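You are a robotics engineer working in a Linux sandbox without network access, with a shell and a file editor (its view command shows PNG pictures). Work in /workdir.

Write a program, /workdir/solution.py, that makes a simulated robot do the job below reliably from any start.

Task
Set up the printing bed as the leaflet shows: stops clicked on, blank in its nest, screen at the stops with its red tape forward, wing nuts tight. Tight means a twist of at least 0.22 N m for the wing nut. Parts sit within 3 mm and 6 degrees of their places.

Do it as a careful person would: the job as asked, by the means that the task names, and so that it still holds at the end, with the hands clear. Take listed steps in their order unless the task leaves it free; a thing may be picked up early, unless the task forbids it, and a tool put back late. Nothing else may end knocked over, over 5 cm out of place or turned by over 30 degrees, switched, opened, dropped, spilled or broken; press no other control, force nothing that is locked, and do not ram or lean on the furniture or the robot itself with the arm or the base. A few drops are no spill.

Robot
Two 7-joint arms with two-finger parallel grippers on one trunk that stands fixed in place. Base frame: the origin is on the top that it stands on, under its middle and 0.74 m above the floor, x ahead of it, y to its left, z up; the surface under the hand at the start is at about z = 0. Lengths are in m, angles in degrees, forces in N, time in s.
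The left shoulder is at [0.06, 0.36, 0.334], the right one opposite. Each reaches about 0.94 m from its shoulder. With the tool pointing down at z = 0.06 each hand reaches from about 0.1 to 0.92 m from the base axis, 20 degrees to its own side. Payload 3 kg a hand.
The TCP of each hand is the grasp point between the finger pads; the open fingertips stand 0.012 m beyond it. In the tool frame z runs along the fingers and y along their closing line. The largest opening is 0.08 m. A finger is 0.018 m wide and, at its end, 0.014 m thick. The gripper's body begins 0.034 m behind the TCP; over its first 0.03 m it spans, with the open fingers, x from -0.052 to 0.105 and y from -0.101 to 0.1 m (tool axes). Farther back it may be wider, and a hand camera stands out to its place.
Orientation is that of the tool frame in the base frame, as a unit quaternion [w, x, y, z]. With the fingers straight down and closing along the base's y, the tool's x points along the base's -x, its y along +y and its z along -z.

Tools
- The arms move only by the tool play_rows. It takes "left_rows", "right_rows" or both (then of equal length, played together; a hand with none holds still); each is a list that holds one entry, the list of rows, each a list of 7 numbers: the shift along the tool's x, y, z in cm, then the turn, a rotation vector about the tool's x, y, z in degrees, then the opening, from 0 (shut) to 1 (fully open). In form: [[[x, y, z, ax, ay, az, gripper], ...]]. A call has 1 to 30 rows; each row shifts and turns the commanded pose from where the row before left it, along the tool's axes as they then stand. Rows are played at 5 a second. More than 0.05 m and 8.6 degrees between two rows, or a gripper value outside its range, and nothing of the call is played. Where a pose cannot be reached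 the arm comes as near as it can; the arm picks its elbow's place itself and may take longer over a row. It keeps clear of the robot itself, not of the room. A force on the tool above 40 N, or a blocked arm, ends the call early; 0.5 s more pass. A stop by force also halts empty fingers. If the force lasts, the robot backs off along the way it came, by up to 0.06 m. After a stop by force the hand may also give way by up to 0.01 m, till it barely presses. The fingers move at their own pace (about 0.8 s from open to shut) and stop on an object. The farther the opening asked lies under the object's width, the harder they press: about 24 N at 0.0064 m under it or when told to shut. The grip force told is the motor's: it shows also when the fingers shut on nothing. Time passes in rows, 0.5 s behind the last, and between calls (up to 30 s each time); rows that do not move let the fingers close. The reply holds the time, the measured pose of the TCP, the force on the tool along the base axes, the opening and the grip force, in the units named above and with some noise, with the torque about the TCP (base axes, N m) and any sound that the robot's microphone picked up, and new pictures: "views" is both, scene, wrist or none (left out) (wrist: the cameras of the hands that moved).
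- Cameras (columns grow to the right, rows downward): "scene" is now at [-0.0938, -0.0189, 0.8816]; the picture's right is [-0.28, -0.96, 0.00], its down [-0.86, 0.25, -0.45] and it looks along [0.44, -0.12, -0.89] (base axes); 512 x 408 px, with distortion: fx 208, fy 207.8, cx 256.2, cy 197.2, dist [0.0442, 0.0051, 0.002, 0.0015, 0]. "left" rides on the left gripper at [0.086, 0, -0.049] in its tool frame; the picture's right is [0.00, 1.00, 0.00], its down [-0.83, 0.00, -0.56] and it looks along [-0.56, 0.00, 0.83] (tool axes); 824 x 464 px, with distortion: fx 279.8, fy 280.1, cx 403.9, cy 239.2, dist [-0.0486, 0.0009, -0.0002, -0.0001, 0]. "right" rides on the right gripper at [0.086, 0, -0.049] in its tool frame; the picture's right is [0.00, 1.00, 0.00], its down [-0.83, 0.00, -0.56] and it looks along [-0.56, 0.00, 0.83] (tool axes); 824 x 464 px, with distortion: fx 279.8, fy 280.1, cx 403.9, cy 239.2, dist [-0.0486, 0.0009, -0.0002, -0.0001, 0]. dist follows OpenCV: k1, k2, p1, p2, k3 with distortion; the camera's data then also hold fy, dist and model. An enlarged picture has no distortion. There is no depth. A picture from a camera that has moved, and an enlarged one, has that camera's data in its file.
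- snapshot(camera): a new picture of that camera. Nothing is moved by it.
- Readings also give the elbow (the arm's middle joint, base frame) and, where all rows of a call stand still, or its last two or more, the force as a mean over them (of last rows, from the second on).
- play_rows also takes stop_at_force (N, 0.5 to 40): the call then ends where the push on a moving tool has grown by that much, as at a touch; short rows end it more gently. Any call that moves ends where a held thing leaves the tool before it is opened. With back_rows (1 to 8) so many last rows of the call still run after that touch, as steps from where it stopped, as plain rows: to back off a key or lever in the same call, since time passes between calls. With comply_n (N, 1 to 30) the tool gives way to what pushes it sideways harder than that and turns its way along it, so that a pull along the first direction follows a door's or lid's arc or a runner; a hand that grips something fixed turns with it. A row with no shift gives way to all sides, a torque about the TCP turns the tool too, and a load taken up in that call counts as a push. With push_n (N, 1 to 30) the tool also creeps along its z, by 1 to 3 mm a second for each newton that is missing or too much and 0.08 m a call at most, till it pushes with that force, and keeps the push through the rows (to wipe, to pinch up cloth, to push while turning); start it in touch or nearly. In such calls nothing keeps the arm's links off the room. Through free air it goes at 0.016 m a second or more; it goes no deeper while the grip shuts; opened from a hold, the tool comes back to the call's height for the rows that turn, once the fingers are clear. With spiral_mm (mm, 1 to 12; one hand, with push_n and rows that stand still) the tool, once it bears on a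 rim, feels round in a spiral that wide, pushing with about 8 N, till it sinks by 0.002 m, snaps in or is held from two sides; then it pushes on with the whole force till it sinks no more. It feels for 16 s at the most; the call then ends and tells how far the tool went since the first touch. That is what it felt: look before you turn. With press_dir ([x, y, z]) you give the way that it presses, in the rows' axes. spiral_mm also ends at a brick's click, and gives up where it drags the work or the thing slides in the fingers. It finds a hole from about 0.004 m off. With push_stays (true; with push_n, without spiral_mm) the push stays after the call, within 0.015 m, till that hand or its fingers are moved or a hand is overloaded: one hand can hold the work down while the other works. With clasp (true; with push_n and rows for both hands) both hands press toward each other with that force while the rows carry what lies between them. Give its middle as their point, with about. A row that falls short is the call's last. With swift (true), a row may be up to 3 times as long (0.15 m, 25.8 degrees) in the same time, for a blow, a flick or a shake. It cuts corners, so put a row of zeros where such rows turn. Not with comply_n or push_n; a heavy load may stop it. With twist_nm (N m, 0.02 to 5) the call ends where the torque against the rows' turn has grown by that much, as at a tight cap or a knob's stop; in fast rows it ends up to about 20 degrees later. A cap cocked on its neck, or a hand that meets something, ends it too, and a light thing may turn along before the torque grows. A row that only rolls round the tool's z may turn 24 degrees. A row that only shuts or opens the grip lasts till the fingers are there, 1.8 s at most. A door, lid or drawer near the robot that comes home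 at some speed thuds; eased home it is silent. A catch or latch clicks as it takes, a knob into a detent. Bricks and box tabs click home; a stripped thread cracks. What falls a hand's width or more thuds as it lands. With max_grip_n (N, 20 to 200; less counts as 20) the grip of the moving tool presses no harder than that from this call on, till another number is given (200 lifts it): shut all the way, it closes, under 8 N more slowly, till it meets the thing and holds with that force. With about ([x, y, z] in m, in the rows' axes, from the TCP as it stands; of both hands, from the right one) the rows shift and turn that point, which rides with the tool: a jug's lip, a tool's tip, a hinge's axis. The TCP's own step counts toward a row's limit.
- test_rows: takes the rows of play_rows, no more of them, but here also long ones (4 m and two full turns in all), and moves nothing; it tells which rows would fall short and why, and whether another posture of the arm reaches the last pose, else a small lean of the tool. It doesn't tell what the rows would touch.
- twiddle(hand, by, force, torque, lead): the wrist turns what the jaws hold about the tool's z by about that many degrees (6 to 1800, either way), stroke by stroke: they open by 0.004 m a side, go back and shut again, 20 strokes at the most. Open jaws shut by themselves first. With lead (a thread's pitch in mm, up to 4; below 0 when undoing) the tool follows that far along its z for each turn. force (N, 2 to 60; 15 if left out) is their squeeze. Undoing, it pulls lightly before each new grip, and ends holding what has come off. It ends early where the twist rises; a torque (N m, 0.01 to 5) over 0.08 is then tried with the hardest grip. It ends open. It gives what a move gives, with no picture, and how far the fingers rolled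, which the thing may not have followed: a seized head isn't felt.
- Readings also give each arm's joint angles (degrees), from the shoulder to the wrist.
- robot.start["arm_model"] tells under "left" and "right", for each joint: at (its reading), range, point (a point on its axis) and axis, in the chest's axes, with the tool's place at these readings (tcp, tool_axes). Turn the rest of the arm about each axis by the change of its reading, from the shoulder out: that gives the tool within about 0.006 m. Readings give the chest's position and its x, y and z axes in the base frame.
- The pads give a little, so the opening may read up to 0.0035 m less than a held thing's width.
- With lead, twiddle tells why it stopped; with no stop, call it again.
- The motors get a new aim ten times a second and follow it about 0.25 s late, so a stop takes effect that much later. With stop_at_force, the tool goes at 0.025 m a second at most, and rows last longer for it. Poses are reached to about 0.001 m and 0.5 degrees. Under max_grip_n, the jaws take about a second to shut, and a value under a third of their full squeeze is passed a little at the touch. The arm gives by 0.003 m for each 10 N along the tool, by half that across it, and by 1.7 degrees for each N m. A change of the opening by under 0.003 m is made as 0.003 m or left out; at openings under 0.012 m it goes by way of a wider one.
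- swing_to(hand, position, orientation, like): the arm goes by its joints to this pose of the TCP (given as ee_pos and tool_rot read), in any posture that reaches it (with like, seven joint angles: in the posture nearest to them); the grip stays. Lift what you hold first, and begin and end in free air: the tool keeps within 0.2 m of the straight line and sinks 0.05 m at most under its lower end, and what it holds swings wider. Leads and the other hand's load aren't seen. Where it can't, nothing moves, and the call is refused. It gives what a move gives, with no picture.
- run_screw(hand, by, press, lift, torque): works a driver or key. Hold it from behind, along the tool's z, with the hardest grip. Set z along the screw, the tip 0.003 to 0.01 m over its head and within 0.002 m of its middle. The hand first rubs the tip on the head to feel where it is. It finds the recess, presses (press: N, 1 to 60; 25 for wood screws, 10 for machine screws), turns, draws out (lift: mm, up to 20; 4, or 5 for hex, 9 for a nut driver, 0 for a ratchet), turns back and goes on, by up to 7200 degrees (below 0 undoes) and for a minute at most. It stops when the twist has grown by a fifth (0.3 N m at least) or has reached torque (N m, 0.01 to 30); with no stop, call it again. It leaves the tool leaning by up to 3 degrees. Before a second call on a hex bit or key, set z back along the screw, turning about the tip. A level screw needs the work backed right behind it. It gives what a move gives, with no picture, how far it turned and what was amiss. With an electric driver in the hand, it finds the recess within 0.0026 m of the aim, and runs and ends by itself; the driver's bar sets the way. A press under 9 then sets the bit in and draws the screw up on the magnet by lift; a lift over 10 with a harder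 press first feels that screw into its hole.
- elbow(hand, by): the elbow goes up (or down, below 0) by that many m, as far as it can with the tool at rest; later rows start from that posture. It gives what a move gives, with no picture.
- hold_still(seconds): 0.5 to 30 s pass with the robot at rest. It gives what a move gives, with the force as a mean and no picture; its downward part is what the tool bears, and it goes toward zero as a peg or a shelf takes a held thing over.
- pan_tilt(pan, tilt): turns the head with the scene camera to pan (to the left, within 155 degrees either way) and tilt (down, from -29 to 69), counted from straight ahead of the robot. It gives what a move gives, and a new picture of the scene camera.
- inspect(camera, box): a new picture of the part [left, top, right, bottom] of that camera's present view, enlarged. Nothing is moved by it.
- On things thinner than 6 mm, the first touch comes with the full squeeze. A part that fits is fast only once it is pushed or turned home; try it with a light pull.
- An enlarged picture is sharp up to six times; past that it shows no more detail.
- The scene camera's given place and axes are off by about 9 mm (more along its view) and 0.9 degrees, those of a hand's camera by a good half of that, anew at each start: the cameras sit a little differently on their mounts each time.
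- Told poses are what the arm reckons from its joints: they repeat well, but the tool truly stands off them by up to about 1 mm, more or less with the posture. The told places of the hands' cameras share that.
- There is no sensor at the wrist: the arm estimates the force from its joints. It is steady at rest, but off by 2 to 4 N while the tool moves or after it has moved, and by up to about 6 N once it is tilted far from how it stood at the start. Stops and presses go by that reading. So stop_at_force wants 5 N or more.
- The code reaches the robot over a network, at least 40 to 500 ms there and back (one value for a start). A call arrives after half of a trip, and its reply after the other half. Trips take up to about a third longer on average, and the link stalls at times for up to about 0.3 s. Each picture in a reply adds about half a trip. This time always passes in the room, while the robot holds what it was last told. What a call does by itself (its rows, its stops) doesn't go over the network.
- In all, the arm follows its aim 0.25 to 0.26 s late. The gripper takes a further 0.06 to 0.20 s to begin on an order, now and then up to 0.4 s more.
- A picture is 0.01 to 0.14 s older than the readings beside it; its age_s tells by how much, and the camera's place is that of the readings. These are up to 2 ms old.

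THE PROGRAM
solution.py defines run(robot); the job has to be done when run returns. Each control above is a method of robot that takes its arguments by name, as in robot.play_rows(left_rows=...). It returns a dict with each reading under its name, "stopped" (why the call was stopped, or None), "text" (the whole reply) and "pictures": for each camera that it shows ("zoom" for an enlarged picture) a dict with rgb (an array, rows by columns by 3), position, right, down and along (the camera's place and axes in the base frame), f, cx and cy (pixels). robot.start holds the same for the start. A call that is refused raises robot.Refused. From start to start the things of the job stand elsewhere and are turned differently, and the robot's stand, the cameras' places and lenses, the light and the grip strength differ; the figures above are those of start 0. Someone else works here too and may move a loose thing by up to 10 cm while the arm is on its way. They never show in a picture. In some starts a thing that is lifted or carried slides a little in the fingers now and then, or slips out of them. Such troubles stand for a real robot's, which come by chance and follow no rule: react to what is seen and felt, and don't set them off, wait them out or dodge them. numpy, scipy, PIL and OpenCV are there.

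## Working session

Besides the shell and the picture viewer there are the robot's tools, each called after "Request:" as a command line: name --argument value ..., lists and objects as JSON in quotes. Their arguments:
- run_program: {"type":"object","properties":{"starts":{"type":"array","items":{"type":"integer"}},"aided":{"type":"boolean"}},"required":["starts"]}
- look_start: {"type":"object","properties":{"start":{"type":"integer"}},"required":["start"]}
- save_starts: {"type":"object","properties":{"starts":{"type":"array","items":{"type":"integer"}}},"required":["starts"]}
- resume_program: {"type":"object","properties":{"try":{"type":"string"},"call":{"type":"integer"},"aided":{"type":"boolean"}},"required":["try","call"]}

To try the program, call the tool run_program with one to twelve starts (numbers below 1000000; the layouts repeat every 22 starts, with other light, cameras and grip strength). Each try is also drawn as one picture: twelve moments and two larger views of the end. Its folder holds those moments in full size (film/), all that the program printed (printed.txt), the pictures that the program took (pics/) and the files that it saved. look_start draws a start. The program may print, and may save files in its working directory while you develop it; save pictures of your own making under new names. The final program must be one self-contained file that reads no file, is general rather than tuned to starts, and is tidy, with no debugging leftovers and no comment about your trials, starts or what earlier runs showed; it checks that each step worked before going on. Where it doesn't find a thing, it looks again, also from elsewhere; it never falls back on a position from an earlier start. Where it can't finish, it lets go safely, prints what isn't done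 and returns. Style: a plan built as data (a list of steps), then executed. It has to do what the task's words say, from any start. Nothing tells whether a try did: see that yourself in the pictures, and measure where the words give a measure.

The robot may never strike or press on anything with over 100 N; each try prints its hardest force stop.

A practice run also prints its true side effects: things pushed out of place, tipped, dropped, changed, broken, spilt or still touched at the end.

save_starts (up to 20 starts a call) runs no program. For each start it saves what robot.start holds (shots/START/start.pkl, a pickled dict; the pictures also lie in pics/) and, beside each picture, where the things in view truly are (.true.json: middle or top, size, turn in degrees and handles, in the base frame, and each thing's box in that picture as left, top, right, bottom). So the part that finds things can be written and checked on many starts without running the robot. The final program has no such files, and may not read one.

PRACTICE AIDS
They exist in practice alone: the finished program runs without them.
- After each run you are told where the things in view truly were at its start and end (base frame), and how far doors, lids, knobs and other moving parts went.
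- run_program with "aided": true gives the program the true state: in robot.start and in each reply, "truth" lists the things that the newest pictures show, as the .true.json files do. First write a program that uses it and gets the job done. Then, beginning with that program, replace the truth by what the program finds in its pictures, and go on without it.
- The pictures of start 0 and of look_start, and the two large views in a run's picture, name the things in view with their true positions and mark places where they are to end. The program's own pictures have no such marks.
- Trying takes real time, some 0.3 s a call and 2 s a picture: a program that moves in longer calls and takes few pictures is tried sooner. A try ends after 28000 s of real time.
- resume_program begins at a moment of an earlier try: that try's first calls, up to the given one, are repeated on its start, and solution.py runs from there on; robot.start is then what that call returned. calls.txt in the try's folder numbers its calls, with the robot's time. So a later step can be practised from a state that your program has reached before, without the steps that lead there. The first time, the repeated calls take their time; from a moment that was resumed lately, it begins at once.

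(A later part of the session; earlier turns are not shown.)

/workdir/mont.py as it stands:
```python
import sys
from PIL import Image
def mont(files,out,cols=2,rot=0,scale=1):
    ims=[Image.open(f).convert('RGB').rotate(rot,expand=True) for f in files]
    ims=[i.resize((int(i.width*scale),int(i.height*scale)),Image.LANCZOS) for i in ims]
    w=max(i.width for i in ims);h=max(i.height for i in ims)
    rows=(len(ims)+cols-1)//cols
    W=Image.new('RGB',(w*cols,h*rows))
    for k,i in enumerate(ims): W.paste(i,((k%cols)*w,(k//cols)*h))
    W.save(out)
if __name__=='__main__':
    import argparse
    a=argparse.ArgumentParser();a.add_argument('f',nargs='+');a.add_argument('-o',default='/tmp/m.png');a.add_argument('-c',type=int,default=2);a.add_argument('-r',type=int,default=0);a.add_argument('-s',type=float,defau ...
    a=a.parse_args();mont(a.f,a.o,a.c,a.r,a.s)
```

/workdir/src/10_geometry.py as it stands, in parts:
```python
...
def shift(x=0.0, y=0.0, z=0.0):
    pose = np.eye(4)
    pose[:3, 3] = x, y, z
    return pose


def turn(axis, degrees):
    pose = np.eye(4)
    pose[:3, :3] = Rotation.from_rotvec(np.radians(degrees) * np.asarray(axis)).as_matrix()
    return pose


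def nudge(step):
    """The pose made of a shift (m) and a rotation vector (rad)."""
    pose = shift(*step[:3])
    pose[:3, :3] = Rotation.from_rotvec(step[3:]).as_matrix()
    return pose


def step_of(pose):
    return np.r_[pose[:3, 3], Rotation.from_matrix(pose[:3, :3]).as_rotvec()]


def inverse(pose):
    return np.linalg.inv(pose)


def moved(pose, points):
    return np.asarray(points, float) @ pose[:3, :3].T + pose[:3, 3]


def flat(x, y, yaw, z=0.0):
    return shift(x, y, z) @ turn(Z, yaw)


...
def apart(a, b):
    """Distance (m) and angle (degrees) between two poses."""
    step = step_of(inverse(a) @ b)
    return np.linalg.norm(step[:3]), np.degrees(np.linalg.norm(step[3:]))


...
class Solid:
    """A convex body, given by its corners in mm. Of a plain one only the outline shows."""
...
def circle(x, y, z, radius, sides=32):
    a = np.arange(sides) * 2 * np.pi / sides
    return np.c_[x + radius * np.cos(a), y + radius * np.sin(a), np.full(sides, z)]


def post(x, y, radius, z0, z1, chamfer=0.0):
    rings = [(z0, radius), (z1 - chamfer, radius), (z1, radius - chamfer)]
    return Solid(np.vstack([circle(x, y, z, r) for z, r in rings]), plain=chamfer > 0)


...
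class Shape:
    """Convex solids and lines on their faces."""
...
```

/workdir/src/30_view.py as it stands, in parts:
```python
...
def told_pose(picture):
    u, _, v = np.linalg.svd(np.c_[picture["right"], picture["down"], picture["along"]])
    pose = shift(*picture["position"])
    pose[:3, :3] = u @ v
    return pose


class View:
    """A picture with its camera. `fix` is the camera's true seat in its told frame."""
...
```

```bash
cd /workdir
cat > src/20_parts.py <<'EOF'


# ---------------------------------------------------------------- the parts (mm)
# The bed's frame: origin on the bench under the nest's middle, the rail toward +y.

PLATE, PADS, RAIL, PIN_TOP, STUD_TOP = 21.0, 27.8, 47.0, 35.0, 74.0
PINS = [(-104.6, 0.0), (-60.0, -74.6), (60.0, -74.6)]
STUDS = [(-60.0, 78.1), (60.0, 78.1)]
HEEL = 21.0
SIDES = (-1, 1)

BED = Shape(
    [box(-138.9, 138.9, -92.4, 115.7, 0, PLATE, plain=True), box(-109.8, 109.8, 66, 110.7, PLATE, RAIL - 0.4)]
    + [box(a * 60.85, a * 63.8, -31.3, 31.3, PLATE, PLATE + 2.45, plain=True) for a in SIDES]
    + [box(a * 20.1, a * 60.85, b * 28.3, b * 31.3, PLATE, PLATE + 2.45, plain=True) for a in SIDES for b in SIDES]
    + [box(a * 79.2, a * 92.8, b * 49.2, b * 62.8, PLATE, PADS - 0.2, plain=True) for a in SIDES for b in SIDES]
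    + [post(x, y, 3, PLATE, PIN_TOP - 0.5, chamfer=1) for x, y in PINS]
    + [post(x, y, 3, RAIL, STUD_TOP - 0.8, chamfer=1) for x, y in STUDS]
    + [post(x, y + HEEL, 3, RAIL, RAIL + 10.5, chamfer=1) for x, y in STUDS])

STOP = Shape([post(0, 0, 9, -10, 10)], [rim(circle(0, 0, 10 * a, 3.2), a * Z) for a in SIDES])

BLANK = Shape([box(-59.9, 59.9, -27.4, 27.4, -2.4, 2.4)])

SCREEN = Shape([box(-95, 95, a * 47, a * 65, -10, 10) for a in SIDES]
               + [box(a * 77, a * 95, -47, 47, -10, 10) for a in SIDES])

STRAP = Shape([Solid(np.vstack([circle(9 * a, 27 * b, 5 * c, 3, 16)
                                for a in SIDES for b in SIDES for c in SIDES]), plain=True)],
              [rim(circle(0, y, 5 * a, 3.5), a * Z) for y in (0, HEEL) for a in SIDES])

# A wing nut's frame: origin in the middle of its seat, z up the bore, the wings along y.
WING = [(6.5, 1.7), (18, 8.1), (18, 17.8), (17.2, 19.9), (15, 21), (10.6, 21), (6.5, 11.6)]
NUT = Shape([post(0, 0, 7.5, 0, 12)]
            + [Solid([(2 * b, a * y, z) for y, z in WING for b in SIDES], plain=True) for a in SIDES],
            [rim(circle(0, 0, 12, 3.4), Z), rim(circle(0, 0, 0, 3.4), -Z)])


def hand_shape(opening):
    """Fingers, body, side box and camera in the tool frame, for an opening in m."""
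    gap = opening / MM / 2
    fingers = [box(-9, 9, a * gap, a * (gap + 14), -9, 12) for a in SIDES]
    knuckles = [box(-10, 10, a * (gap + 8), a * (gap + 25), -34, -9) for a in SIDES]
    return Shape(fingers + knuckles + [
        box(-20, 20, -101, 101, -60, -34), box(-28, 28, -104, 104, -110, -60),
        box(-52, -25, -22, 22, -85, -46), box(80, 106, -16, 16, -85, -50), box(25, 113, -16, 16, -105, -63)])
EOF
cat > src/40_arm.py <<'EOF'


# ---------------------------------------------------------------- the arms

DOWN = turn(Y, 180)


def tool_at(point, yaw, pitch=0.0):
    """Fingers down; a positive pitch leans the hand so that its camera rises."""
    return flat(point[0], point[1], yaw, point[2]) @ DOWN @ turn(Y, pitch)


def raised(pose, height):
    return shift(z=height) @ pose


class Chain:
    """An arm's kinematics, for many postures at once."""

    def __init__(self, model, chest):
        self.zero = np.radians(model["at"])
        self.low, self.high = np.radians(model["range"]).T
        self.points = moved(chest, model["point"])
        self.axes = np.array(model["axis"]) @ chest[:3, :3].T
        self.axes /= np.linalg.norm(self.axes, axis=1, keepdims=True)
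        self.tool = shift(*moved(chest, model["tcp"]))
        self.tool[:3, :3] = Rotation.from_matrix(chest[:3, :3] @ np.array(model["tool_axes"]).T).as_matrix()

    def forward(self, joints):
        pose = np.tile(np.eye(4), (len(joints), 1, 1))
        points, axes = [], []
        for k, (point, axis) in enumerate(zip(self.points, self.axes)):
            points.append(pose[:, :3, :3] @ point + pose[:, :3, 3])
            axes.append(pose[:, :3, :3] @ axis)
            angle, cross = (joints[:, k] - self.zero[k])[:, None, None], np.cross(np.eye(3), axis)
            link = np.tile(np.eye(4), (len(joints), 1, 1))
            link[:, :3, :3] += np.sin(angle) * cross + (1 - np.cos(angle)) * (cross @ cross)
            link[:, :3, 3] = point - link[:, :3, :3] @ point
            pose = pose @ link
        return pose @ self.tool, np.stack(points, 1), np.stack(axes, 1)

    def solve(self, goals, joints, rounds, pull=0.0):
        """Postures near the given ones that reach the goals, and which of them do."""
        margin = np.radians(3)
        for k in range(rounds + 1):
            tool, points, axes = self.forward(joints)
            twist = Rotation.from_matrix(goals[:, :3, :3] @ tool[:, :3, :3].transpose(0, 2, 1)).as_rotvec()
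            error = np.c_[goals[:, :3, 3] - tool[:, :3, 3], 0.3 * twist]
            if k == rounds:
                return joints, np.linalg.norm(error, axis=1) < 1.5 * MM
            rates = np.concatenate([np.cross(axes, tool[:, None, :3, 3] - points), 0.3 * axes], 2)
            wish = -joints * [0, 0, 1, 0, 1, 0, 0] * pull * (k < rounds - 5)
            error -= np.einsum("nji,nj->ni", rates, wish)
            gains = np.linalg.solve(rates.transpose(0, 2, 1) @ rates + 4e-4 * np.eye(6), error[..., None])
            step = wish + (rates @ gains)[..., 0]
            step *= np.minimum(1, 0.5 / (np.abs(step).max(1, keepdims=True) + 1e-9))
            joints = np.clip(joints + step, self.low + margin, self.high - margin)

    def seeds(self, goals):
        """Postures to begin from for each goal: elbow in and out, wrist wound either way."""
        reach = goals[:, :3, 3] - 0.2 * goals[:, :3, 2] - self.points[0]
        heading = np.degrees(np.arctan2(reach[:, 1], reach[:, 0])) * self.axes[0, 2]
        kinds = [(swivel, roll) for swivel in (0, -30, 30, -65, 65) for roll in (-150, -45, 60)]
        return np.radians([[[h - 0.6 * s, 0, s, 130, 0.4 * s, 55, r] for s, r in kinds] for h in heading])

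    def strain(self, joints):
        room = np.minimum(joints - self.low, self.high - joints)
        return np.exp(-room / np.radians(8)).sum(1) * 3 + (joints[:, [2, 4]] ** 2).sum(1) * 0.25

    def balls(self, joints):
        """Centres and radii of balls that cover the arm: the first seven its pedestal."""
        tool, points, axes = self.forward(joints)
        shoulder, upper, elbow, wrist, flange = (points[:, k] for k in (0, 2, 3, 4, 6))
        fore = axes[:, 4] * np.sign(((wrist - elbow) * axes[:, 4]).sum(1))[:, None]
        along = tool[:, :3, 2]
        balls = [(shoulder - [0, 0, drop], r) for drop, r in ((0.3, 0.08), (0.23, 0.07), (0.15, 0.065), (0.07, 0.07))]
        balls += [(shoulder + axes[:, 1] * side, 0.065) for side in (-0.065, 0, 0.065)]
        balls += [(shoulder + (upper - shoulder) * k, 0.062) for k in (0.35, 0.65, 0.95)]
        balls += [(elbow + axes[:, 3] * side, 0.065) for side in (-0.05, 0.05)]
        balls += [(wrist - fore * back, 0.068) for back in (0.3, 0.2, 0.1)]
        balls += [(wrist, 0.075), (flange - along * 0.13, 0.055), (flange - along * 0.04, 0.06)]
        return np.stack([b for b, _ in balls], 1), np.array([r for _, r in balls])


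class Arm:
    def __init__(self, robot, name):
        start = robot.start
        self.robot, self.name = robot, name
        chest = shift(*start["chest position"])
        chest[:3, :3] = np.array(start["chest axes"]).T
        self.chain = Chain(start["arm_model"][name], chest)
        self.read(start)
        self.opening = self.width
        self.fix = np.eye(4)
        self.mount = inverse(self.pose) @ told_pose(start["pictures"][name])
        self.lens = start["pictures"][name]

    def read(self, reply):
        w, x, y, z = reply[f"{self.name}_tool_rot"]
        self.pose = shift(*reply[f"{self.name}_ee_pos"])
        self.pose[:3, :3] = Rotation.from_quat([x, y, z, w]).as_matrix()
        self.joints = np.radians(reply[f"{self.name}_joint angles"])
        self.width = reply[f"{self.name}_gripper_width"]
        self.force = np.array(reply.get(f"{self.name}_mean force", reply[f"{self.name}_wrist_force"]))
        self.torque = np.array(reply[f"{self.name}_wrist_torque"])
        return reply

    def row(self, step=np.eye(4), opening=None):
        values = step_of(step)
        opening = self.opening if opening is None else opening
        return [*(values[:3] * 100).tolist(), *np.degrees(values[3:]).tolist(), float(np.clip(opening / 0.08, 0, 1))]

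    def line(self, start, goal, stride=0.04, degrees=8.0):
        """Rows that lead straight from one pose to another."""
        distance, angle = apart(start, goal)
        count = max(1, int(np.ceil(max(distance / stride, angle / degrees))))
        whole = step_of(inverse(start) @ goal)
        poses = [nudge(whole * k / count) for k in range(count + 1)]
        return [self.row(inverse(a) @ b) for a, b in zip(poses, poses[1:])]

    def play(self, rows, **options):
        for k in range(0, len(rows), 30):
            reply = self.read(self.robot.play_rows(**{f"{self.name}_rows": [rows[k:k + 30]]}, views="none", **options))
            if reply["stopped"]:
                break
        return reply

    def move(self, goal, stride=0.04, **options):
        return self.play(self.line(self.pose, goal, stride), **options)

    def grip(self, opening):
        self.opening = opening
        return self.play([self.row()] * 2)

    def rest(self, seconds=0.5):
        return self.read(self.robot.hold_still(seconds=seconds))

    def reaches(self, poses):
        rows = [self.row(inverse(a) @ b) for a, b in zip([self.pose, *poses], poses)]
        return "short" not in self.robot.test_rows(**{f"{self.name}_rows": [rows]})["text"]

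    def swing(self, goal, joints):
        x, y, z, w = Rotation.from_matrix(goal[:3, :3]).as_quat().tolist()
        try:
            reply = self.robot.swing_to(hand=self.name, position=goal[:3, 3].tolist(), orientation=[w, x, y, z],
                                        like=np.degrees(joints).tolist())
        except self.robot.Refused:
            return False
        return not self.read(reply)["stopped"]

    def view(self, picture):
        """The picture with the tool's pose at its taking; the fingers hide what is behind them."""
        view = View(picture, self.fix)
        view.tool = view.told @ inverse(self.mount)
        view.blockers = [(Shape(hand_shape(max(self.width - 2 * MM, 0)).solids[:6]), view.tool)]
        return view

    def look(self):
        return self.view(self.robot.snapshot(camera=self.name)["pictures"][self.name])

    def look_at(self, points):
        """An enlarged picture of these points."""
        lens = View(self.lens)
        pixels = lens.pixels(moved(inverse(self.pose @ self.mount @ self.fix), points))
        low, high = np.clip(pixels.min(0) - 10, 0, lens.size), np.clip(pixels.max(0) + 10, 0, lens.size)
        span = max(*((high - low) / lens.size), 1 / 5) * lens.size
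        if span[0] > 0.8 * lens.size[0]:
            return self.look()
        corner = np.clip((low + high - span) / 2, 0, lens.size - span)
        frame = np.r_[corner, corner + span].astype(int).tolist()
        return self.view(self.robot.inspect(camera=self.name, box=frame)["pictures"]["zoom"])
EOF
cat > src/50_plan.py <<'EOF'


# ---------------------------------------------------------------- choosing postures

TRAVEL = 0.17
MAST = np.array([[-0.005, 0, z] for z in np.arange(0.02, 0.9, 0.06)])


class Room:
    """Boxes that the hands and arms have to keep clear of."""

    def __init__(self, bodies):
        backs, halves = [inverse(shift(z=-0.5))], [[3, 3, 0.5]]
        for shape, pose in bodies:
            for solid in shape.solids:
                low, high = solid.corners.min(0), solid.corners.max(0)
                backs.append(inverse(pose @ shift(*(low + high) / 2)))
                halves.append((high - low) / 2)
        self.backs, self.halves = np.array(backs), np.array(halves)

    def gaps(self, points):
        """For points (n, k, 3), each one's distance to each box (n, k, boxes)."""
        local = points @ self.backs[:, :3, :3].reshape(-1, 3).T + self.backs[:, :3, 3].ravel()
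        beyond = np.abs(local.reshape(*points.shape[:2], -1, 3)) - self.halves
        return np.linalg.norm(np.maximum(beyond, 0), axis=3) + np.minimum(beyond.max(3), 0)


def skin(solids, spacing):
    """Points on the faces of these solids' bounding boxes."""
    points = []
    for solid in solids:
        low, high = solid.corners.min(0), solid.corners.max(0)
        grid = np.array(list(itertools.product(*(np.linspace(a, b, int((b - a) / spacing) + 2)
                                                 for a, b in zip(low, high)))))
        points.append(grid[(np.isclose(grid, low) | np.isclose(grid, high)).any(1)])
    return np.vstack(points)


def crowding(gaps, least, fade):
    """A cost that grows as the gaps close, and is endless under the least one."""
    return np.where(gaps.min(-1) < least, np.inf, np.exp(-np.maximum(gaps - least, 0) / fade).sum(-1))


def carried(poses, points):
    return points @ poses[:, :3, :3].transpose(0, 2, 1) + poses[:, None, :3, 3]


def hand_cost(room, poses, opening):
    solids = hand_shape(opening).solids
    fingers, body = skin(solids[:4], 7 * MM), skin(solids[4:], 14 * MM)
    return np.array([crowding(room.gaps(moved(pose, fingers)[None]).min(1), 0.2 * MM, 5 * MM)[0]
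                     + crowding(room.gaps(moved(pose, body)[None]).min(1), 4 * MM, 10 * MM)[0] for pose in poses])


def arm_cost(arm, other, room, joints):
    """How near these postures come to the room, the robot itself and the joints' ends."""
    centres, radii = arm.chain.balls(joints)
    tool = arm.chain.forward(joints)[0]
    hand = carried(tool, np.array([[0, -75, -65], [0, 0, -65], [0, 75, -65], [90, 0, -68], [0, 0, -5]]) * MM)
    parts, sizes = np.concatenate([centres[:, 7:], hand], 1), np.r_[radii[7:], 0.04, 0.045, 0.04, 0.025, 0.025]
    far_centres, far_radii = other.chain.balls(other.joints[None])
    fixed = np.vstack([far_centres[0], MAST, moved(other.pose, [0, 0, -0.05])])
    fixed_sizes = np.r_[far_radii, np.full(len(MAST), 0.045), 0.11]
    to_robot = np.linalg.norm(parts[:, :, None] - fixed, axis=3) - sizes[:, None] - fixed_sizes
    to_self = np.linalg.norm(parts[:, 8:, None] - centres[:, None, :9], axis=3) - sizes[8:, None] - radii[:9]
    to_room = room.gaps(centres[:, 7:]).min(2) - radii[7:]
    outward = np.abs(centres[:, 7:, 1]).max(1) - np.maximum(np.abs(tool[:, 1, 3]) + 0.06, 0.5)
    nearest = np.c_[to_robot.min((1, 2)), to_self.min((1, 2)), to_room.min(1) - 0.01, 0.04 - outward]
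    return arm.chain.strain(joints) + 3 * crowding(nearest, 0, 0.015)


def postures(arm, other, room, paths):
    """For each path of poses, the cost of the best way to follow it and the postures to begin in."""
    seeds = arm.chain.seeds(paths[:, -1])
    count = seeds.shape[1]
    goals = np.repeat(paths, count, 0)
    joints, fine = arm.chain.solve(goals[:, -1], seeds.reshape(-1, 7), 25, pull=0.02)
    cost = np.where(fine, 0.0, np.inf)
    for k in reversed(range(paths.shape[1])):
        live = np.flatnonzero(np.isfinite(cost))
        if len(live):
            joints[live], fine = arm.chain.solve(goals[live, k], joints[live], 6)
            here = np.where(fine, arm_cost(arm, other, room, joints[live]), np.inf)
            cost[live] = np.maximum(cost[live], here)
    return cost.reshape(-1, count), joints.reshape(-1, count, 7)
EOF
cat > dev/load.py <<'EOF'
import glob,pickle,json,time,sys
for _f in sorted(glob.glob('/workdir/src/[0-8]*.py')): exec(compile(open(_f).read(),_f,'exec'))
np.set_printoptions(precision=3,suppress=True,linewidth=200)
class Fake:
    def __init__(s,n): s.start=pickle.load(open(f'/workdir/shots/{n}/start.pkl','rb'))
def truth(n):
    th={}
    for c in ['scene','left','right']:
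        for t in json.load(open(f'/workdir/shots/{n}/pics/000_{c}.true.json'))['things']: th[(t['name'],tuple(t['centre']))]=t
    return list(th.values())
EOF
cat > dev/t_plan.py <<'EOF'
exec(open('/workdir/dev/load.py').read())
r=Fake(0); L,R=Arm(r,'left'),Arm(r,'right'); room=Room([])
for a,o,s in ((L,R,1),(R,L,-1)):
  for P,pitch in (((0.42,0.42*s,0.36),34),((0.38,0.45*s,0.33),0),((0.45,0.45*s,0.33),0)):
    t=time.time(); c,j=postures(a,o,room,np.array([[tool_at(P,0,pitch)]])); k=c[0].argmin(); print(a.name,time.time()-t,c[0,k],np.degrees(j[0,k]).round())
  a.joints=j[0,k]; a.pose=tool_at(P,0,0)
for P in ((0.183,-0.356),(0.263,-0.373),(0.098,-0.22),(0.226,-0.49),(0.123,-0.252),(0.101,0.059),(0.124,0.213),(0.21,0.226),(0.35,-0.1)):
  for a,o in ((L,R),(R,L)):
    for pitch in (0,45):
        t=time.time()
        paths=np.array([[tool_at((*P,z),yaw,pitch) for z in (0.17,0.09,0.015)] for yaw in range(0,360,30)])
        c,j=postures(a,o,room,paths); print(P,a.name,pitch,round(time.time()-t,2),c.min(1).round(1))
EOF
python3 dev/t_plan.py
```

```text
left 0.020828962326049805 0.008691510761850091 [ -8. -11.   1. 125.  -4. 100.  -7.]
left 0.01955580711364746 0.2978386726062095 [-17. -39.   1. 155.   1.  64. -16.]
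left 0.01750802993774414 0.08657817707111759 [-14. -26.   1. 145.   0.  60. -13.]
right 0.019486188888549805 0.008648376240812846 [ -8. -11.   1. 125.  -4. 100.  -7.]
right 0.01841139793395996 0.2960423627429097 [-17. -39.   1. 155.   1.  64. -16.]
right 0.016548633575439453 0.08600872959632694 [-14. -26.   1. 145.   0.  60. -13.]
(0.183, -0.356) left 0 0.04 [inf inf inf inf inf inf inf inf inf inf inf inf]
(0.183, -0.356) left 45 0.05 [inf 1.3 inf inf inf inf inf inf inf inf inf inf]
(0.183, -0.356) right 0 0.03 [inf inf inf inf inf inf inf inf inf inf inf inf]
(0.183, -0.356) right 45 0.04 [inf inf inf inf inf inf inf inf inf inf inf inf]
(0.263, -0.373) left 0 0.05 [0.9 1.6 inf 1.3 0.4 0.3 0.3 0.3 0.6 1.1 0.4 0.5]
(0.263, -0.373) left 45 0.05 [inf 2.1 0.5 2.7 inf inf inf inf inf inf inf inf]
(0.263, -0.373) right 0 0.04 [inf inf inf inf inf inf inf inf inf inf inf inf]
(0.263, -0.373) right 45 0.05 [0.6 0.8 1.8 inf inf inf inf inf inf inf 1.9 0.7]
(0.098, -0.22) left 0 0.04 [inf inf inf inf inf inf inf inf inf inf inf inf]
(0.098, -0.22) left 45 0.05 [inf inf inf inf inf inf inf inf inf inf inf inf]
(0.098, -0.22) right 0 0.04 [inf inf inf inf inf inf inf inf inf inf inf inf]
(0.098, -0.22) right 45 0.05 [inf inf 2.3 3.2 inf inf inf inf inf inf inf inf]
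(0.226, -0.49) left 0 0.03 [inf inf inf inf inf inf inf inf inf inf inf inf]
(0.226, -0.49) left 45 0.04 [inf inf 2.3 3.8 inf inf inf inf inf inf inf inf]
(0.226, -0.49) right 0 0.04 [inf inf inf inf inf inf inf inf inf inf inf inf]
(0.226, -0.49) right 45 0.05 [0.7 1.8 inf inf inf inf inf inf inf inf inf 1.3]
(0.123, -0.252) left 0 0.04 [inf inf inf inf inf inf inf inf inf inf inf inf]
(0.123, -0.252) left 45 0.06 [inf inf inf inf inf inf inf inf inf inf inf inf]
(0.123, -0.252) right 0 0.03 [inf inf inf inf inf inf inf inf inf inf inf inf]
(0.123, -0.252) right 45 0.04 [inf inf inf inf inf inf inf inf inf inf inf inf]
(0.101, 0.059) left 0 0.04 [inf inf inf inf inf inf inf inf inf inf inf inf]
(0.101, 0.059) left 45 0.05 [0.9 2.7 inf inf inf inf inf inf inf inf inf 0.8]
(0.101, 0.059) right 0 0.05 [inf inf inf inf inf inf inf inf inf inf inf inf]
(0.101, 0.059) right 45 0.05 [0.6 0.5 0.6 inf inf inf inf inf inf inf inf 1.3]
(0.124, 0.213) left 0 0.04 [inf inf inf inf inf inf inf inf inf inf inf inf]
(0.124, 0.213) left 45 0.05 [inf inf inf inf inf inf inf inf inf 1.9 1.5 2. ]
(0.124, 0.213) right 0 0.04 [inf inf inf inf inf inf inf inf inf inf inf inf]
(0.124, 0.213) right 45 0.05 [1.5 inf inf inf inf inf inf inf inf inf 2.6 2. ]
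(0.21, 0.226) left 0 0.04 [inf inf inf inf inf inf inf inf inf inf inf inf]
(0.21, 0.226) left 45 0.05 [1.  2.3 inf inf inf inf inf inf inf 1.2 0.6 0.6]
(0.21, 0.226) right 0 0.05 [0.5 0.8 1.  0.5 0.4 0.4 0.5 0.8 1.  0.6 1.9 1.8]
(0.21, 0.226) right 45 0.05 [0.3 1.1 2.4 inf inf inf inf 3.9 2.3 4.  0.6 0.4]
(0.35, -0.1) left 0 0.06 [0.  0.1 1.1 0.7 0.1 0.  0.  0.  0.  0.  0.  0. ]
(0.35, -0.1) left 45 0.06 [0.2 0.3 0.5 1.4 inf 1.6 0.9 0.5 0.4 0.2 0.2 0.2]
(0.35, -0.1) right 0 0.06 [0.4 0.4 0.4 0.4 0.4 0.4 0.4 0.4 1.2 inf 0.8 0.4]
(0.35, -0.1) right 45 0.06 [0.2 0.2 0.2 0.2 0.4 0.8 1.5 inf 3.2 1.3 0.7 0.3]
```

```bash
cd /workdir; cat > build.sh <<'EOF'
#!/bin/bash
cd /workdir
if [ -z "$1" ]; then cat src/*.py > solution.py; else cat src/[0-8]*.py "$@" > solution.py; fi
python3 -m py_compile solution.py
EOF
chmod +x build.sh; cat > dev/x1.py <<'EOF'
import pickle
def run(robot):
    np.set_printoptions(precision=2,suppress=True,linewidth=200)
    L,R=Arm(robot,'left'),Arm(robot,'right'); room=Room([])
    def go(a,o,pose):
        c,j=postures(a,o,room,np.array([[pose]])); k=c[0].argmin(); ok=a.swing(pose,j[0,k]); print(a.name,ok,np.degrees(j[0,k]).round(),np.degrees(a.joints))
    go(L,R,tool_at((0.45,0.45,0.33),0)); go(R,L,tool_at((0.45,-0.45,0.33),0))
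    out=[]
    for P in ((0.183,-0.356),(0.098,-0.22),(0.123,-0.252),(0.101,0.059),(0.226,-0.49)):
        for a,o in ((L,R),(R,L)):
            a.opening=0.05
            for pitch in (0,22,45):
                s=''
                for yaw in range(-90,180,45) if pitch else (0,45,90,135):
                    pose=tool_at((*P,0.016),yaw,pitch)
                    t=robot.test_rows(**{a.name+'_rows':[[a.row(inverse(a.pose)@pose)]]})['text']
                    ok='every row' in t or 'another posture' in t
                    c,j=postures(a,o,room,np.array([[pose]]))
                    s+=f' {yaw}:'+('Y' if ok else 'n')+('Y' if np.isfinite(c.min()) else 'n')
                    out.append((a.name,pose,ok,t,o.joints,o.pose))
                print(P,a.name,pitch,s)
    pickle.dump(out,open('reach.pkl','wb'))
    go(R,L,tool_at((0.40,-0.13,0.17),0))
    goal=tool_at((0.40,-0.13,0.1),0)
    for k in range(4):
        R.move(goal); print('err',step_of(inverse(goal)@R.pose)*1000,np.degrees(R.joints))
    goal=tool_at((0.401,-0.1295,0.1),0)
    for k in range(3):
        R.move(goal); print('err',step_of(inverse(goal)@R.pose)*1000)
    R.rest(1);print('err',step_of(inverse(goal)@R.pose)*1000)
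    for k in range(3):
        R.play([R.row(turn(Z,20))]*3); print('roll',step_of(inverse(goal)@R.pose)*1000,np.degrees(R.joints),R.force,R.torque)
EOF
./build.sh dev/x1.py
```

```text
(no output)
```

Request:
run_program --starts '[0]'

```text
start 0: the program ran to its end; ended at 54 s after 174 calls; force stops 0; side effects: none; picture: runs/009_start0/film.png
truly, at the start (base frame, m): printing bed middle [0.355, -0.13, 0.037], turned -90.0 degrees; sign blank middle [0.248, 0.138, 0.015], turned -63.0 degrees; printing screen middle [0.423, -0.454, 0.01], turned -95.0 degrees; clamp strap middle [0.163, -0.073, 0.005], turned -144.0 degrees; clamp strap middle [0.477, 0.141, 0.005], turned -77.0 degrees; register stop middle [0.221, 0.015, 0.01], turned -12.0 degrees; register stop middle [0.355, 0.099, 0.01], turned 99.0 degrees; register stop middle [0.482, 0.203, 0.01], turned -82.0 degrees; wing nut middle [0.202, -0.206, 0.008], turned -52.0 degrees; wing nut middle [0.298, -0.373, 0.008], turned 17.0 degrees; printing leaflet middle [0.655, -0.19, 0.133], turned -88.0 degrees; reflective tape roll middle [0.62, -0.55, 0.013], turned 180.0 degrees; reflective tape roll middle [0.7, -0.48, 0.013], turned 180.0 degrees; reflective tape roll middle [0.61, -0.67, 0.013], turned 180.0 degrees; reflective tape roll middle [0.72, -0.6, 0.013], turned 180.0 degrees
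truly, at the end (base frame, m): printing bed middle [0.355, -0.13, 0.037], turned -90.0 degrees; sign blank middle [0.248, 0.138, 0.015], turned -63.0 degrees; printing screen middle [0.423, -0.454, 0.01], turned -95.0 degrees; clamp strap middle [0.163, -0.073, 0.005], turned -144.0 degrees; clamp strap middle [0.477, 0.141, 0.005], turned -77.0 degrees; register stop middle [0.221, 0.015, 0.01], turned -12.0 degrees; register stop middle [0.355, 0.099, 0.01], turned 99.0 degrees; register stop middle [0.482, 0.203, 0.01], turned -82.0 degrees; wing nut middle [0.298, -0.373, 0.008], turned 17.0 degrees; printing leaflet middle [0.655, -0.19, 0.133], turned -88.0 degrees; wooden block middle [0.248, 0.138, 0.006], turned -63.0 degrees
nn 45:nn 90:nn 135:nn
(0.183, -0.356) right 22  -90:nn -45:nn 0:nn 45:nn 90:nn 135:nn
(0.183, -0.356) right 45  -90:nn -45:nY 0:nY 45:nY 90:nn 135:nn
(0.098, -0.22) left 0  0:nn 45:nn 90:nn 135:nn
(0.098, -0.22) left 22  -90:nn -45:nn 0:nn 45:nY 90:nn 135:nn
(0.098, -0.22) left 45  -90:nn -45:nn 0:nn 45:YY 90:Yn 135:nY
(0.098, -0.22) right 0  0:nn 45:nn 90:nn 135:nn
(0.098, -0.22) right 22  -90:nn -45:nn 0:nn 45:nn 90:nn 135:nn
(0.098, -0.22) right 45  -90:nn -45:nn 0:nn 45:YY 90:YY 135:nY
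(0.123, -0.252) left 0  0:nn 45:nn 90:nn 135:nn
(0.123, -0.252) left 22  -90:nn -45:nn 0:nn 45:nn 90:nn 135:nn
(0.123, -0.252) left 45  -90:nn -45:nn 0:nn 45:nY 90:nY 135:nn
(0.123, -0.252) right 0  0:nn 45:nn 90:nn 135:nn
(0.123, -0.252) right 22  -90:nn -45:nn 0:nn 45:nn 90:nn 135:nn
(0.123, -0.252) right 45  -90:nn -45:nn 0:nn 45:nY 90:nY 135:nn
(0.101, 0.059) left 0  0:Yn 45:nn 90:nn 135:nn
(0.101, 0.059) left 22  -90:nn -45:nn 0:YY 45:YY 90:YY 135:nn
(0.101, 0.059) left 45  -90:nn -45:YY 0:YY 45:YY 90:nn 135:nn
(0.101, 0.059) right 0  0:Yn 45:nn 90:Yn 135:nn
(0.101, 0.059) right 22  -90:nn -45:nn 0:YY 45:YY 90:YY 135:nn
(0.101, 0.059) right 45  -90:nn -45:nY 0:YY 45:YY 90:YY 135:nn
(0.226, -0.49) left 0  0:nn 45:nn 90:nn 135:nn
(0.226, -0.49) left 22  -90:nn -45:nn 0:nn 45:nn 90:nn 135:nn
(0.226, -0.49) left 45  -90:nn -45:nn 0:nn 45:nn 90:nY 135:nn
(0.226, -0.49) right 0  0:Yn 45:Yn 90:YY 135:YY
(0.226, -0.49) right 22  -90:YY -45:YY 0:YY 45:YY 90:YY 135:Yn
(0.226, -0.49) right 45  -90:Yn -45:Yn 0:YY 45:YY 90:nY 135:nn
right True [ 34.  -6.  -0. 154.  -0.  32.  34.] [ 32.2  -6.3   1.9 154.    0.4  32.3  33.8]
err [ 0.2 -0.4 -0.2  0.   2.   2. ] [ 31.8   5.8   2.1 154.3  -0.5  20.   34.5]
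err [ 0.3 -0.3 -0.4  0.   0.   0. ] [ 31.8   5.7   2.1 154.4  -0.6  19.9  34.5]
err [-0.9  0.2 -0.4  0.   0.   0. ] [ 31.8   5.9   2.1 154.1  -0.6  19.9  34.5]
err [-0.1  1.   0.4  0.   0.   0. ] [ 31.9   6.    2.2 154.1  -0.6  19.8  34.7]
err [ 0.9  0.5 -0.4  0.   0.   0. ]
err [-0.2 -0.7  0.5  0.   0.   2. ]
err [-0.2 -0.2  0.1  0.   0.   0. ]
err [-0.2 -0.2  0.2  0.   0.   0. ]
roll [  -0.6     0.3    -0.5     2.09   -4.19 1051.68] [ 37.5   5.9  -3.2 154.    0.4  20.1  94.1] [-0.1 -1.6 -1. ] [ 0.1  -0.02  0.08]
roll [   0.2    -0.8    -0.2     0.      2.42 2087.17] [113.1  24.2 -70.5 150.6  49.9  30.5 118.3] [ 0.  -1.6 -1.4] [ 0.03  0.05 -0.14]
roll [  -0.3    -0.3    -0.1    -7.63   -5.09 2344.92] [124.3  54.  -80.2 147.3  75.9  55.  118.8] [ 0.2 -2.1 -0.8] [ 0.16 -0.05  0.09]
```

```bash
cd /workdir; cat $(ls -d runs/* | tail -1)/printed.txt
```

```text
left True [-14. -26.   1. 145.   0.  60. -13.] [-13.3 -25.6   0.4 145.2   0.1  60.7 -13.6]
right True [-14. -26.   1. 145.   0.  60. -13.] [-13.2 -25.6   0.3 145.2   0.1  60.4 -13. ]
(0.183, -0.356) left 0  0:nn 45:nn 90:nn 135:nn
(0.183, -0.356) left 22  -90:nn -45:nn 0:nn 45:nn 90:nn 135:nn
(0.183, -0.356) left 45  -90:nn -45:nn 0:nY 45:YY 90:nn 135:nn
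(0.183, -0.356) right 0  0:nn 45:nn 90:nn 135:nn
(0.183, -0.356) right 22  -90:nn -45:nn 0:nn 45:nn 90:nn 135:nn
(0.183, -0.356) right 45  -90:nn -45:nY 0:nY 45:nY 90:nn 135:nn
(0.098, -0.22) left 0  0:nn 45:nn 90:nn 135:nn
(0.098, -0.22) left 22  -90:nn -45:nn 0:nn 45:nY 90:nn 135:nn
(0.098, -0.22) left 45  -90:nn -45:nn 0:nn 45:YY 90:Yn 135:nY
(0.098, -0.22) right 0  0:nn 45:nn 90:nn 135:nn
(0.098, -0.22) right 22  -90:nn -45:nn 0:nn 45:nn 90:nn 135:nn
(0.098, -0.22) right 45  -90:nn -45:nn 0:nn 45:YY 90:YY 135:nY
(0.123, -0.252) left 0  0:nn 45:nn 90:nn 135:nn
(0.123, -0.252) left 22  -90:nn -45:nn 0:nn 45:nn 90:nn 135:nn
(0.123, -0.252) left 45  -90:nn -45:nn 0:nn 45:nY 90:nY 135:nn
(0.123, -0.252) right 0  0:nn 45:nn 90:nn 135:nn
(0.123, -0.252) right 22  -90:nn -45:nn 0:nn 45:nn 90:nn 135:nn
(0.123, -0.252) right 45  -90:nn -45:nn 0:nn 45:nY 90:nY 135:nn
(0.101, 0.059) left 0  0:Yn 45:nn 90:nn 135:nn
(0.101, 0.059) left 22  -90:nn -45:nn 0:YY 45:YY 90:YY 135:nn
(0.101, 0.059) left 45  -90:nn -45:YY 0:YY 45:YY 90:nn 135:nn
(0.101, 0.059) right 0  0:Yn 45:nn 90:Yn 135:nn
(0.101, 0.059) right 22  -90:nn -45:nn 0:YY 45:YY 90:YY 135:nn
(0.101, 0.059) right 45  -90:nn -45:nY 0:YY 45:YY 90:YY 135:nn
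(0.226, -0.49) left 0  0:nn 45:nn 90:nn 135:nn
(0.226, -0.49) left 22  -90:nn -45:nn 0:nn 45:nn 90:nn 135:nn
(0.226, -0.49) left 45  -90:nn -45:nn 0:nn 45:nn 90:nY 135:nn
(0.226, -0.49) right 0  0:Yn 45:Yn 90:YY 135:YY
(0.226, -0.49) right 22  -90:YY -45:YY 0:YY 45:YY 90:YY 135:Yn
(0.226, -0.49) right 45  -90:Yn -45:Yn 0:YY 45:YY 90:nY 135:nn
right True [ 34.  -6.  -0. 154.  -0.  32.  34.] [ 32.2  -6.3   1.9 154.    0.4  32.3  33.8]
err [ 0.2 -0.4 -0.2  0.   2.   2. ] [ 31.8   5.8   2.1 154.3  -0.5  20.   34.5]
err [ 0.3 -0.3 -0.4  0.   0.   0. ] [ 31.8   5.7   2.1 154.4  -0.6  19.9  34.5]
err [-0.9  0.2 -0.4  0.   0.   0. ] [ 31.8   5.9   2.1 154.1  -0.6  19.9  34.5]
err [-0.1  1.   0.4  0.   0.   0. ] [ 31.9   6.    2.2 154.1  -0.6  19.8  34.7]
err [ 0.9  0.5 -0.4  0.   0.   0. ]
err [-0.2 -0.7  0.5  0.   0.   2. ]
err [-0.2 -0.2  0.1  0.   0.   0. ]
err [-0.2 -0.2  0.2  0.   0.   0. ]
roll [  -0.6     0.3    -0.5     2.09   -4.19 1051.68] [ 37.5   5.9  -3.2 154.    0.4  20.1  94.1] [-0.1 -1.6 -1. ] [ 0.1  -0.02  0.08]
roll [   0.2    -0.8    -0.2     0.      2.42 2087.17] [113.1  24.2 -70.5 150.6  49.9  30.5 118.3] [ 0.  -1.6 -1.4] [ 0.03  0.05 -0.14]
roll [  -0.3    -0.3    -0.1    -7.63   -5.09 2344.92] [124.3  54.  -80.2 147.3  75.9  55.  118.8] [ 0.2 -2.1 -0.8] [ 0.16 -0.05  0.09]
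```

```bash
cd /workdir
sed -i 's/np.maximum(np.abs(tool\[:, 1, 3\]) + 0.06, 0.5)/np.maximum(np.abs(tool[:, 1, 3]) + 0.02, 0.43)/' src/50_plan.py
cat > dev/x2.py <<'EOF'
import pickle
def run(robot):
    L,R=Arm(robot,'left'),Arm(robot,'right'); room=Room([])
    def go(a,o,pose):
        c,j=postures(a,o,room,np.array([[pose]])); k=c[0].argmin(); ok=a.swing(pose,j[0,k]); print(a.name,ok,c[0,k],np.degrees(a.joints))
    bed=[t for t in robot.start['truth'] if t['name']=='printing bed'][0]['centre'] if isinstance(robot.start['truth'],list) else [t for t in robot.start['truth']['things'] if t['name']=='printing bed'][0]['centre']
    park={L:tool_at((0.38,0.36,0.62),0),R:tool_at((0.38,-0.36,0.62),0)}
    out=[]
    go(L,R,park[L]); go(R,L,park[R])
    for dy in (-0.3,0,0.28):
        y=bed[1]+dy
        a,o=(L,R) if y>0 else (R,L)
        if apart(o.pose,park[o])[0]>0.01: go(o,a,park[o])
        go(a,o,tool_at((0.35,y,0.38),0,17))
        r=robot.snapshot(camera=a.name); out.append((a.name,r['pictures'][a.name],a.pose,r.get('truth')))
    pickle.dump(out,open('survey.pkl','wb'))
EOF
./build.sh dev/x2.py
```

```text
(no output)
```

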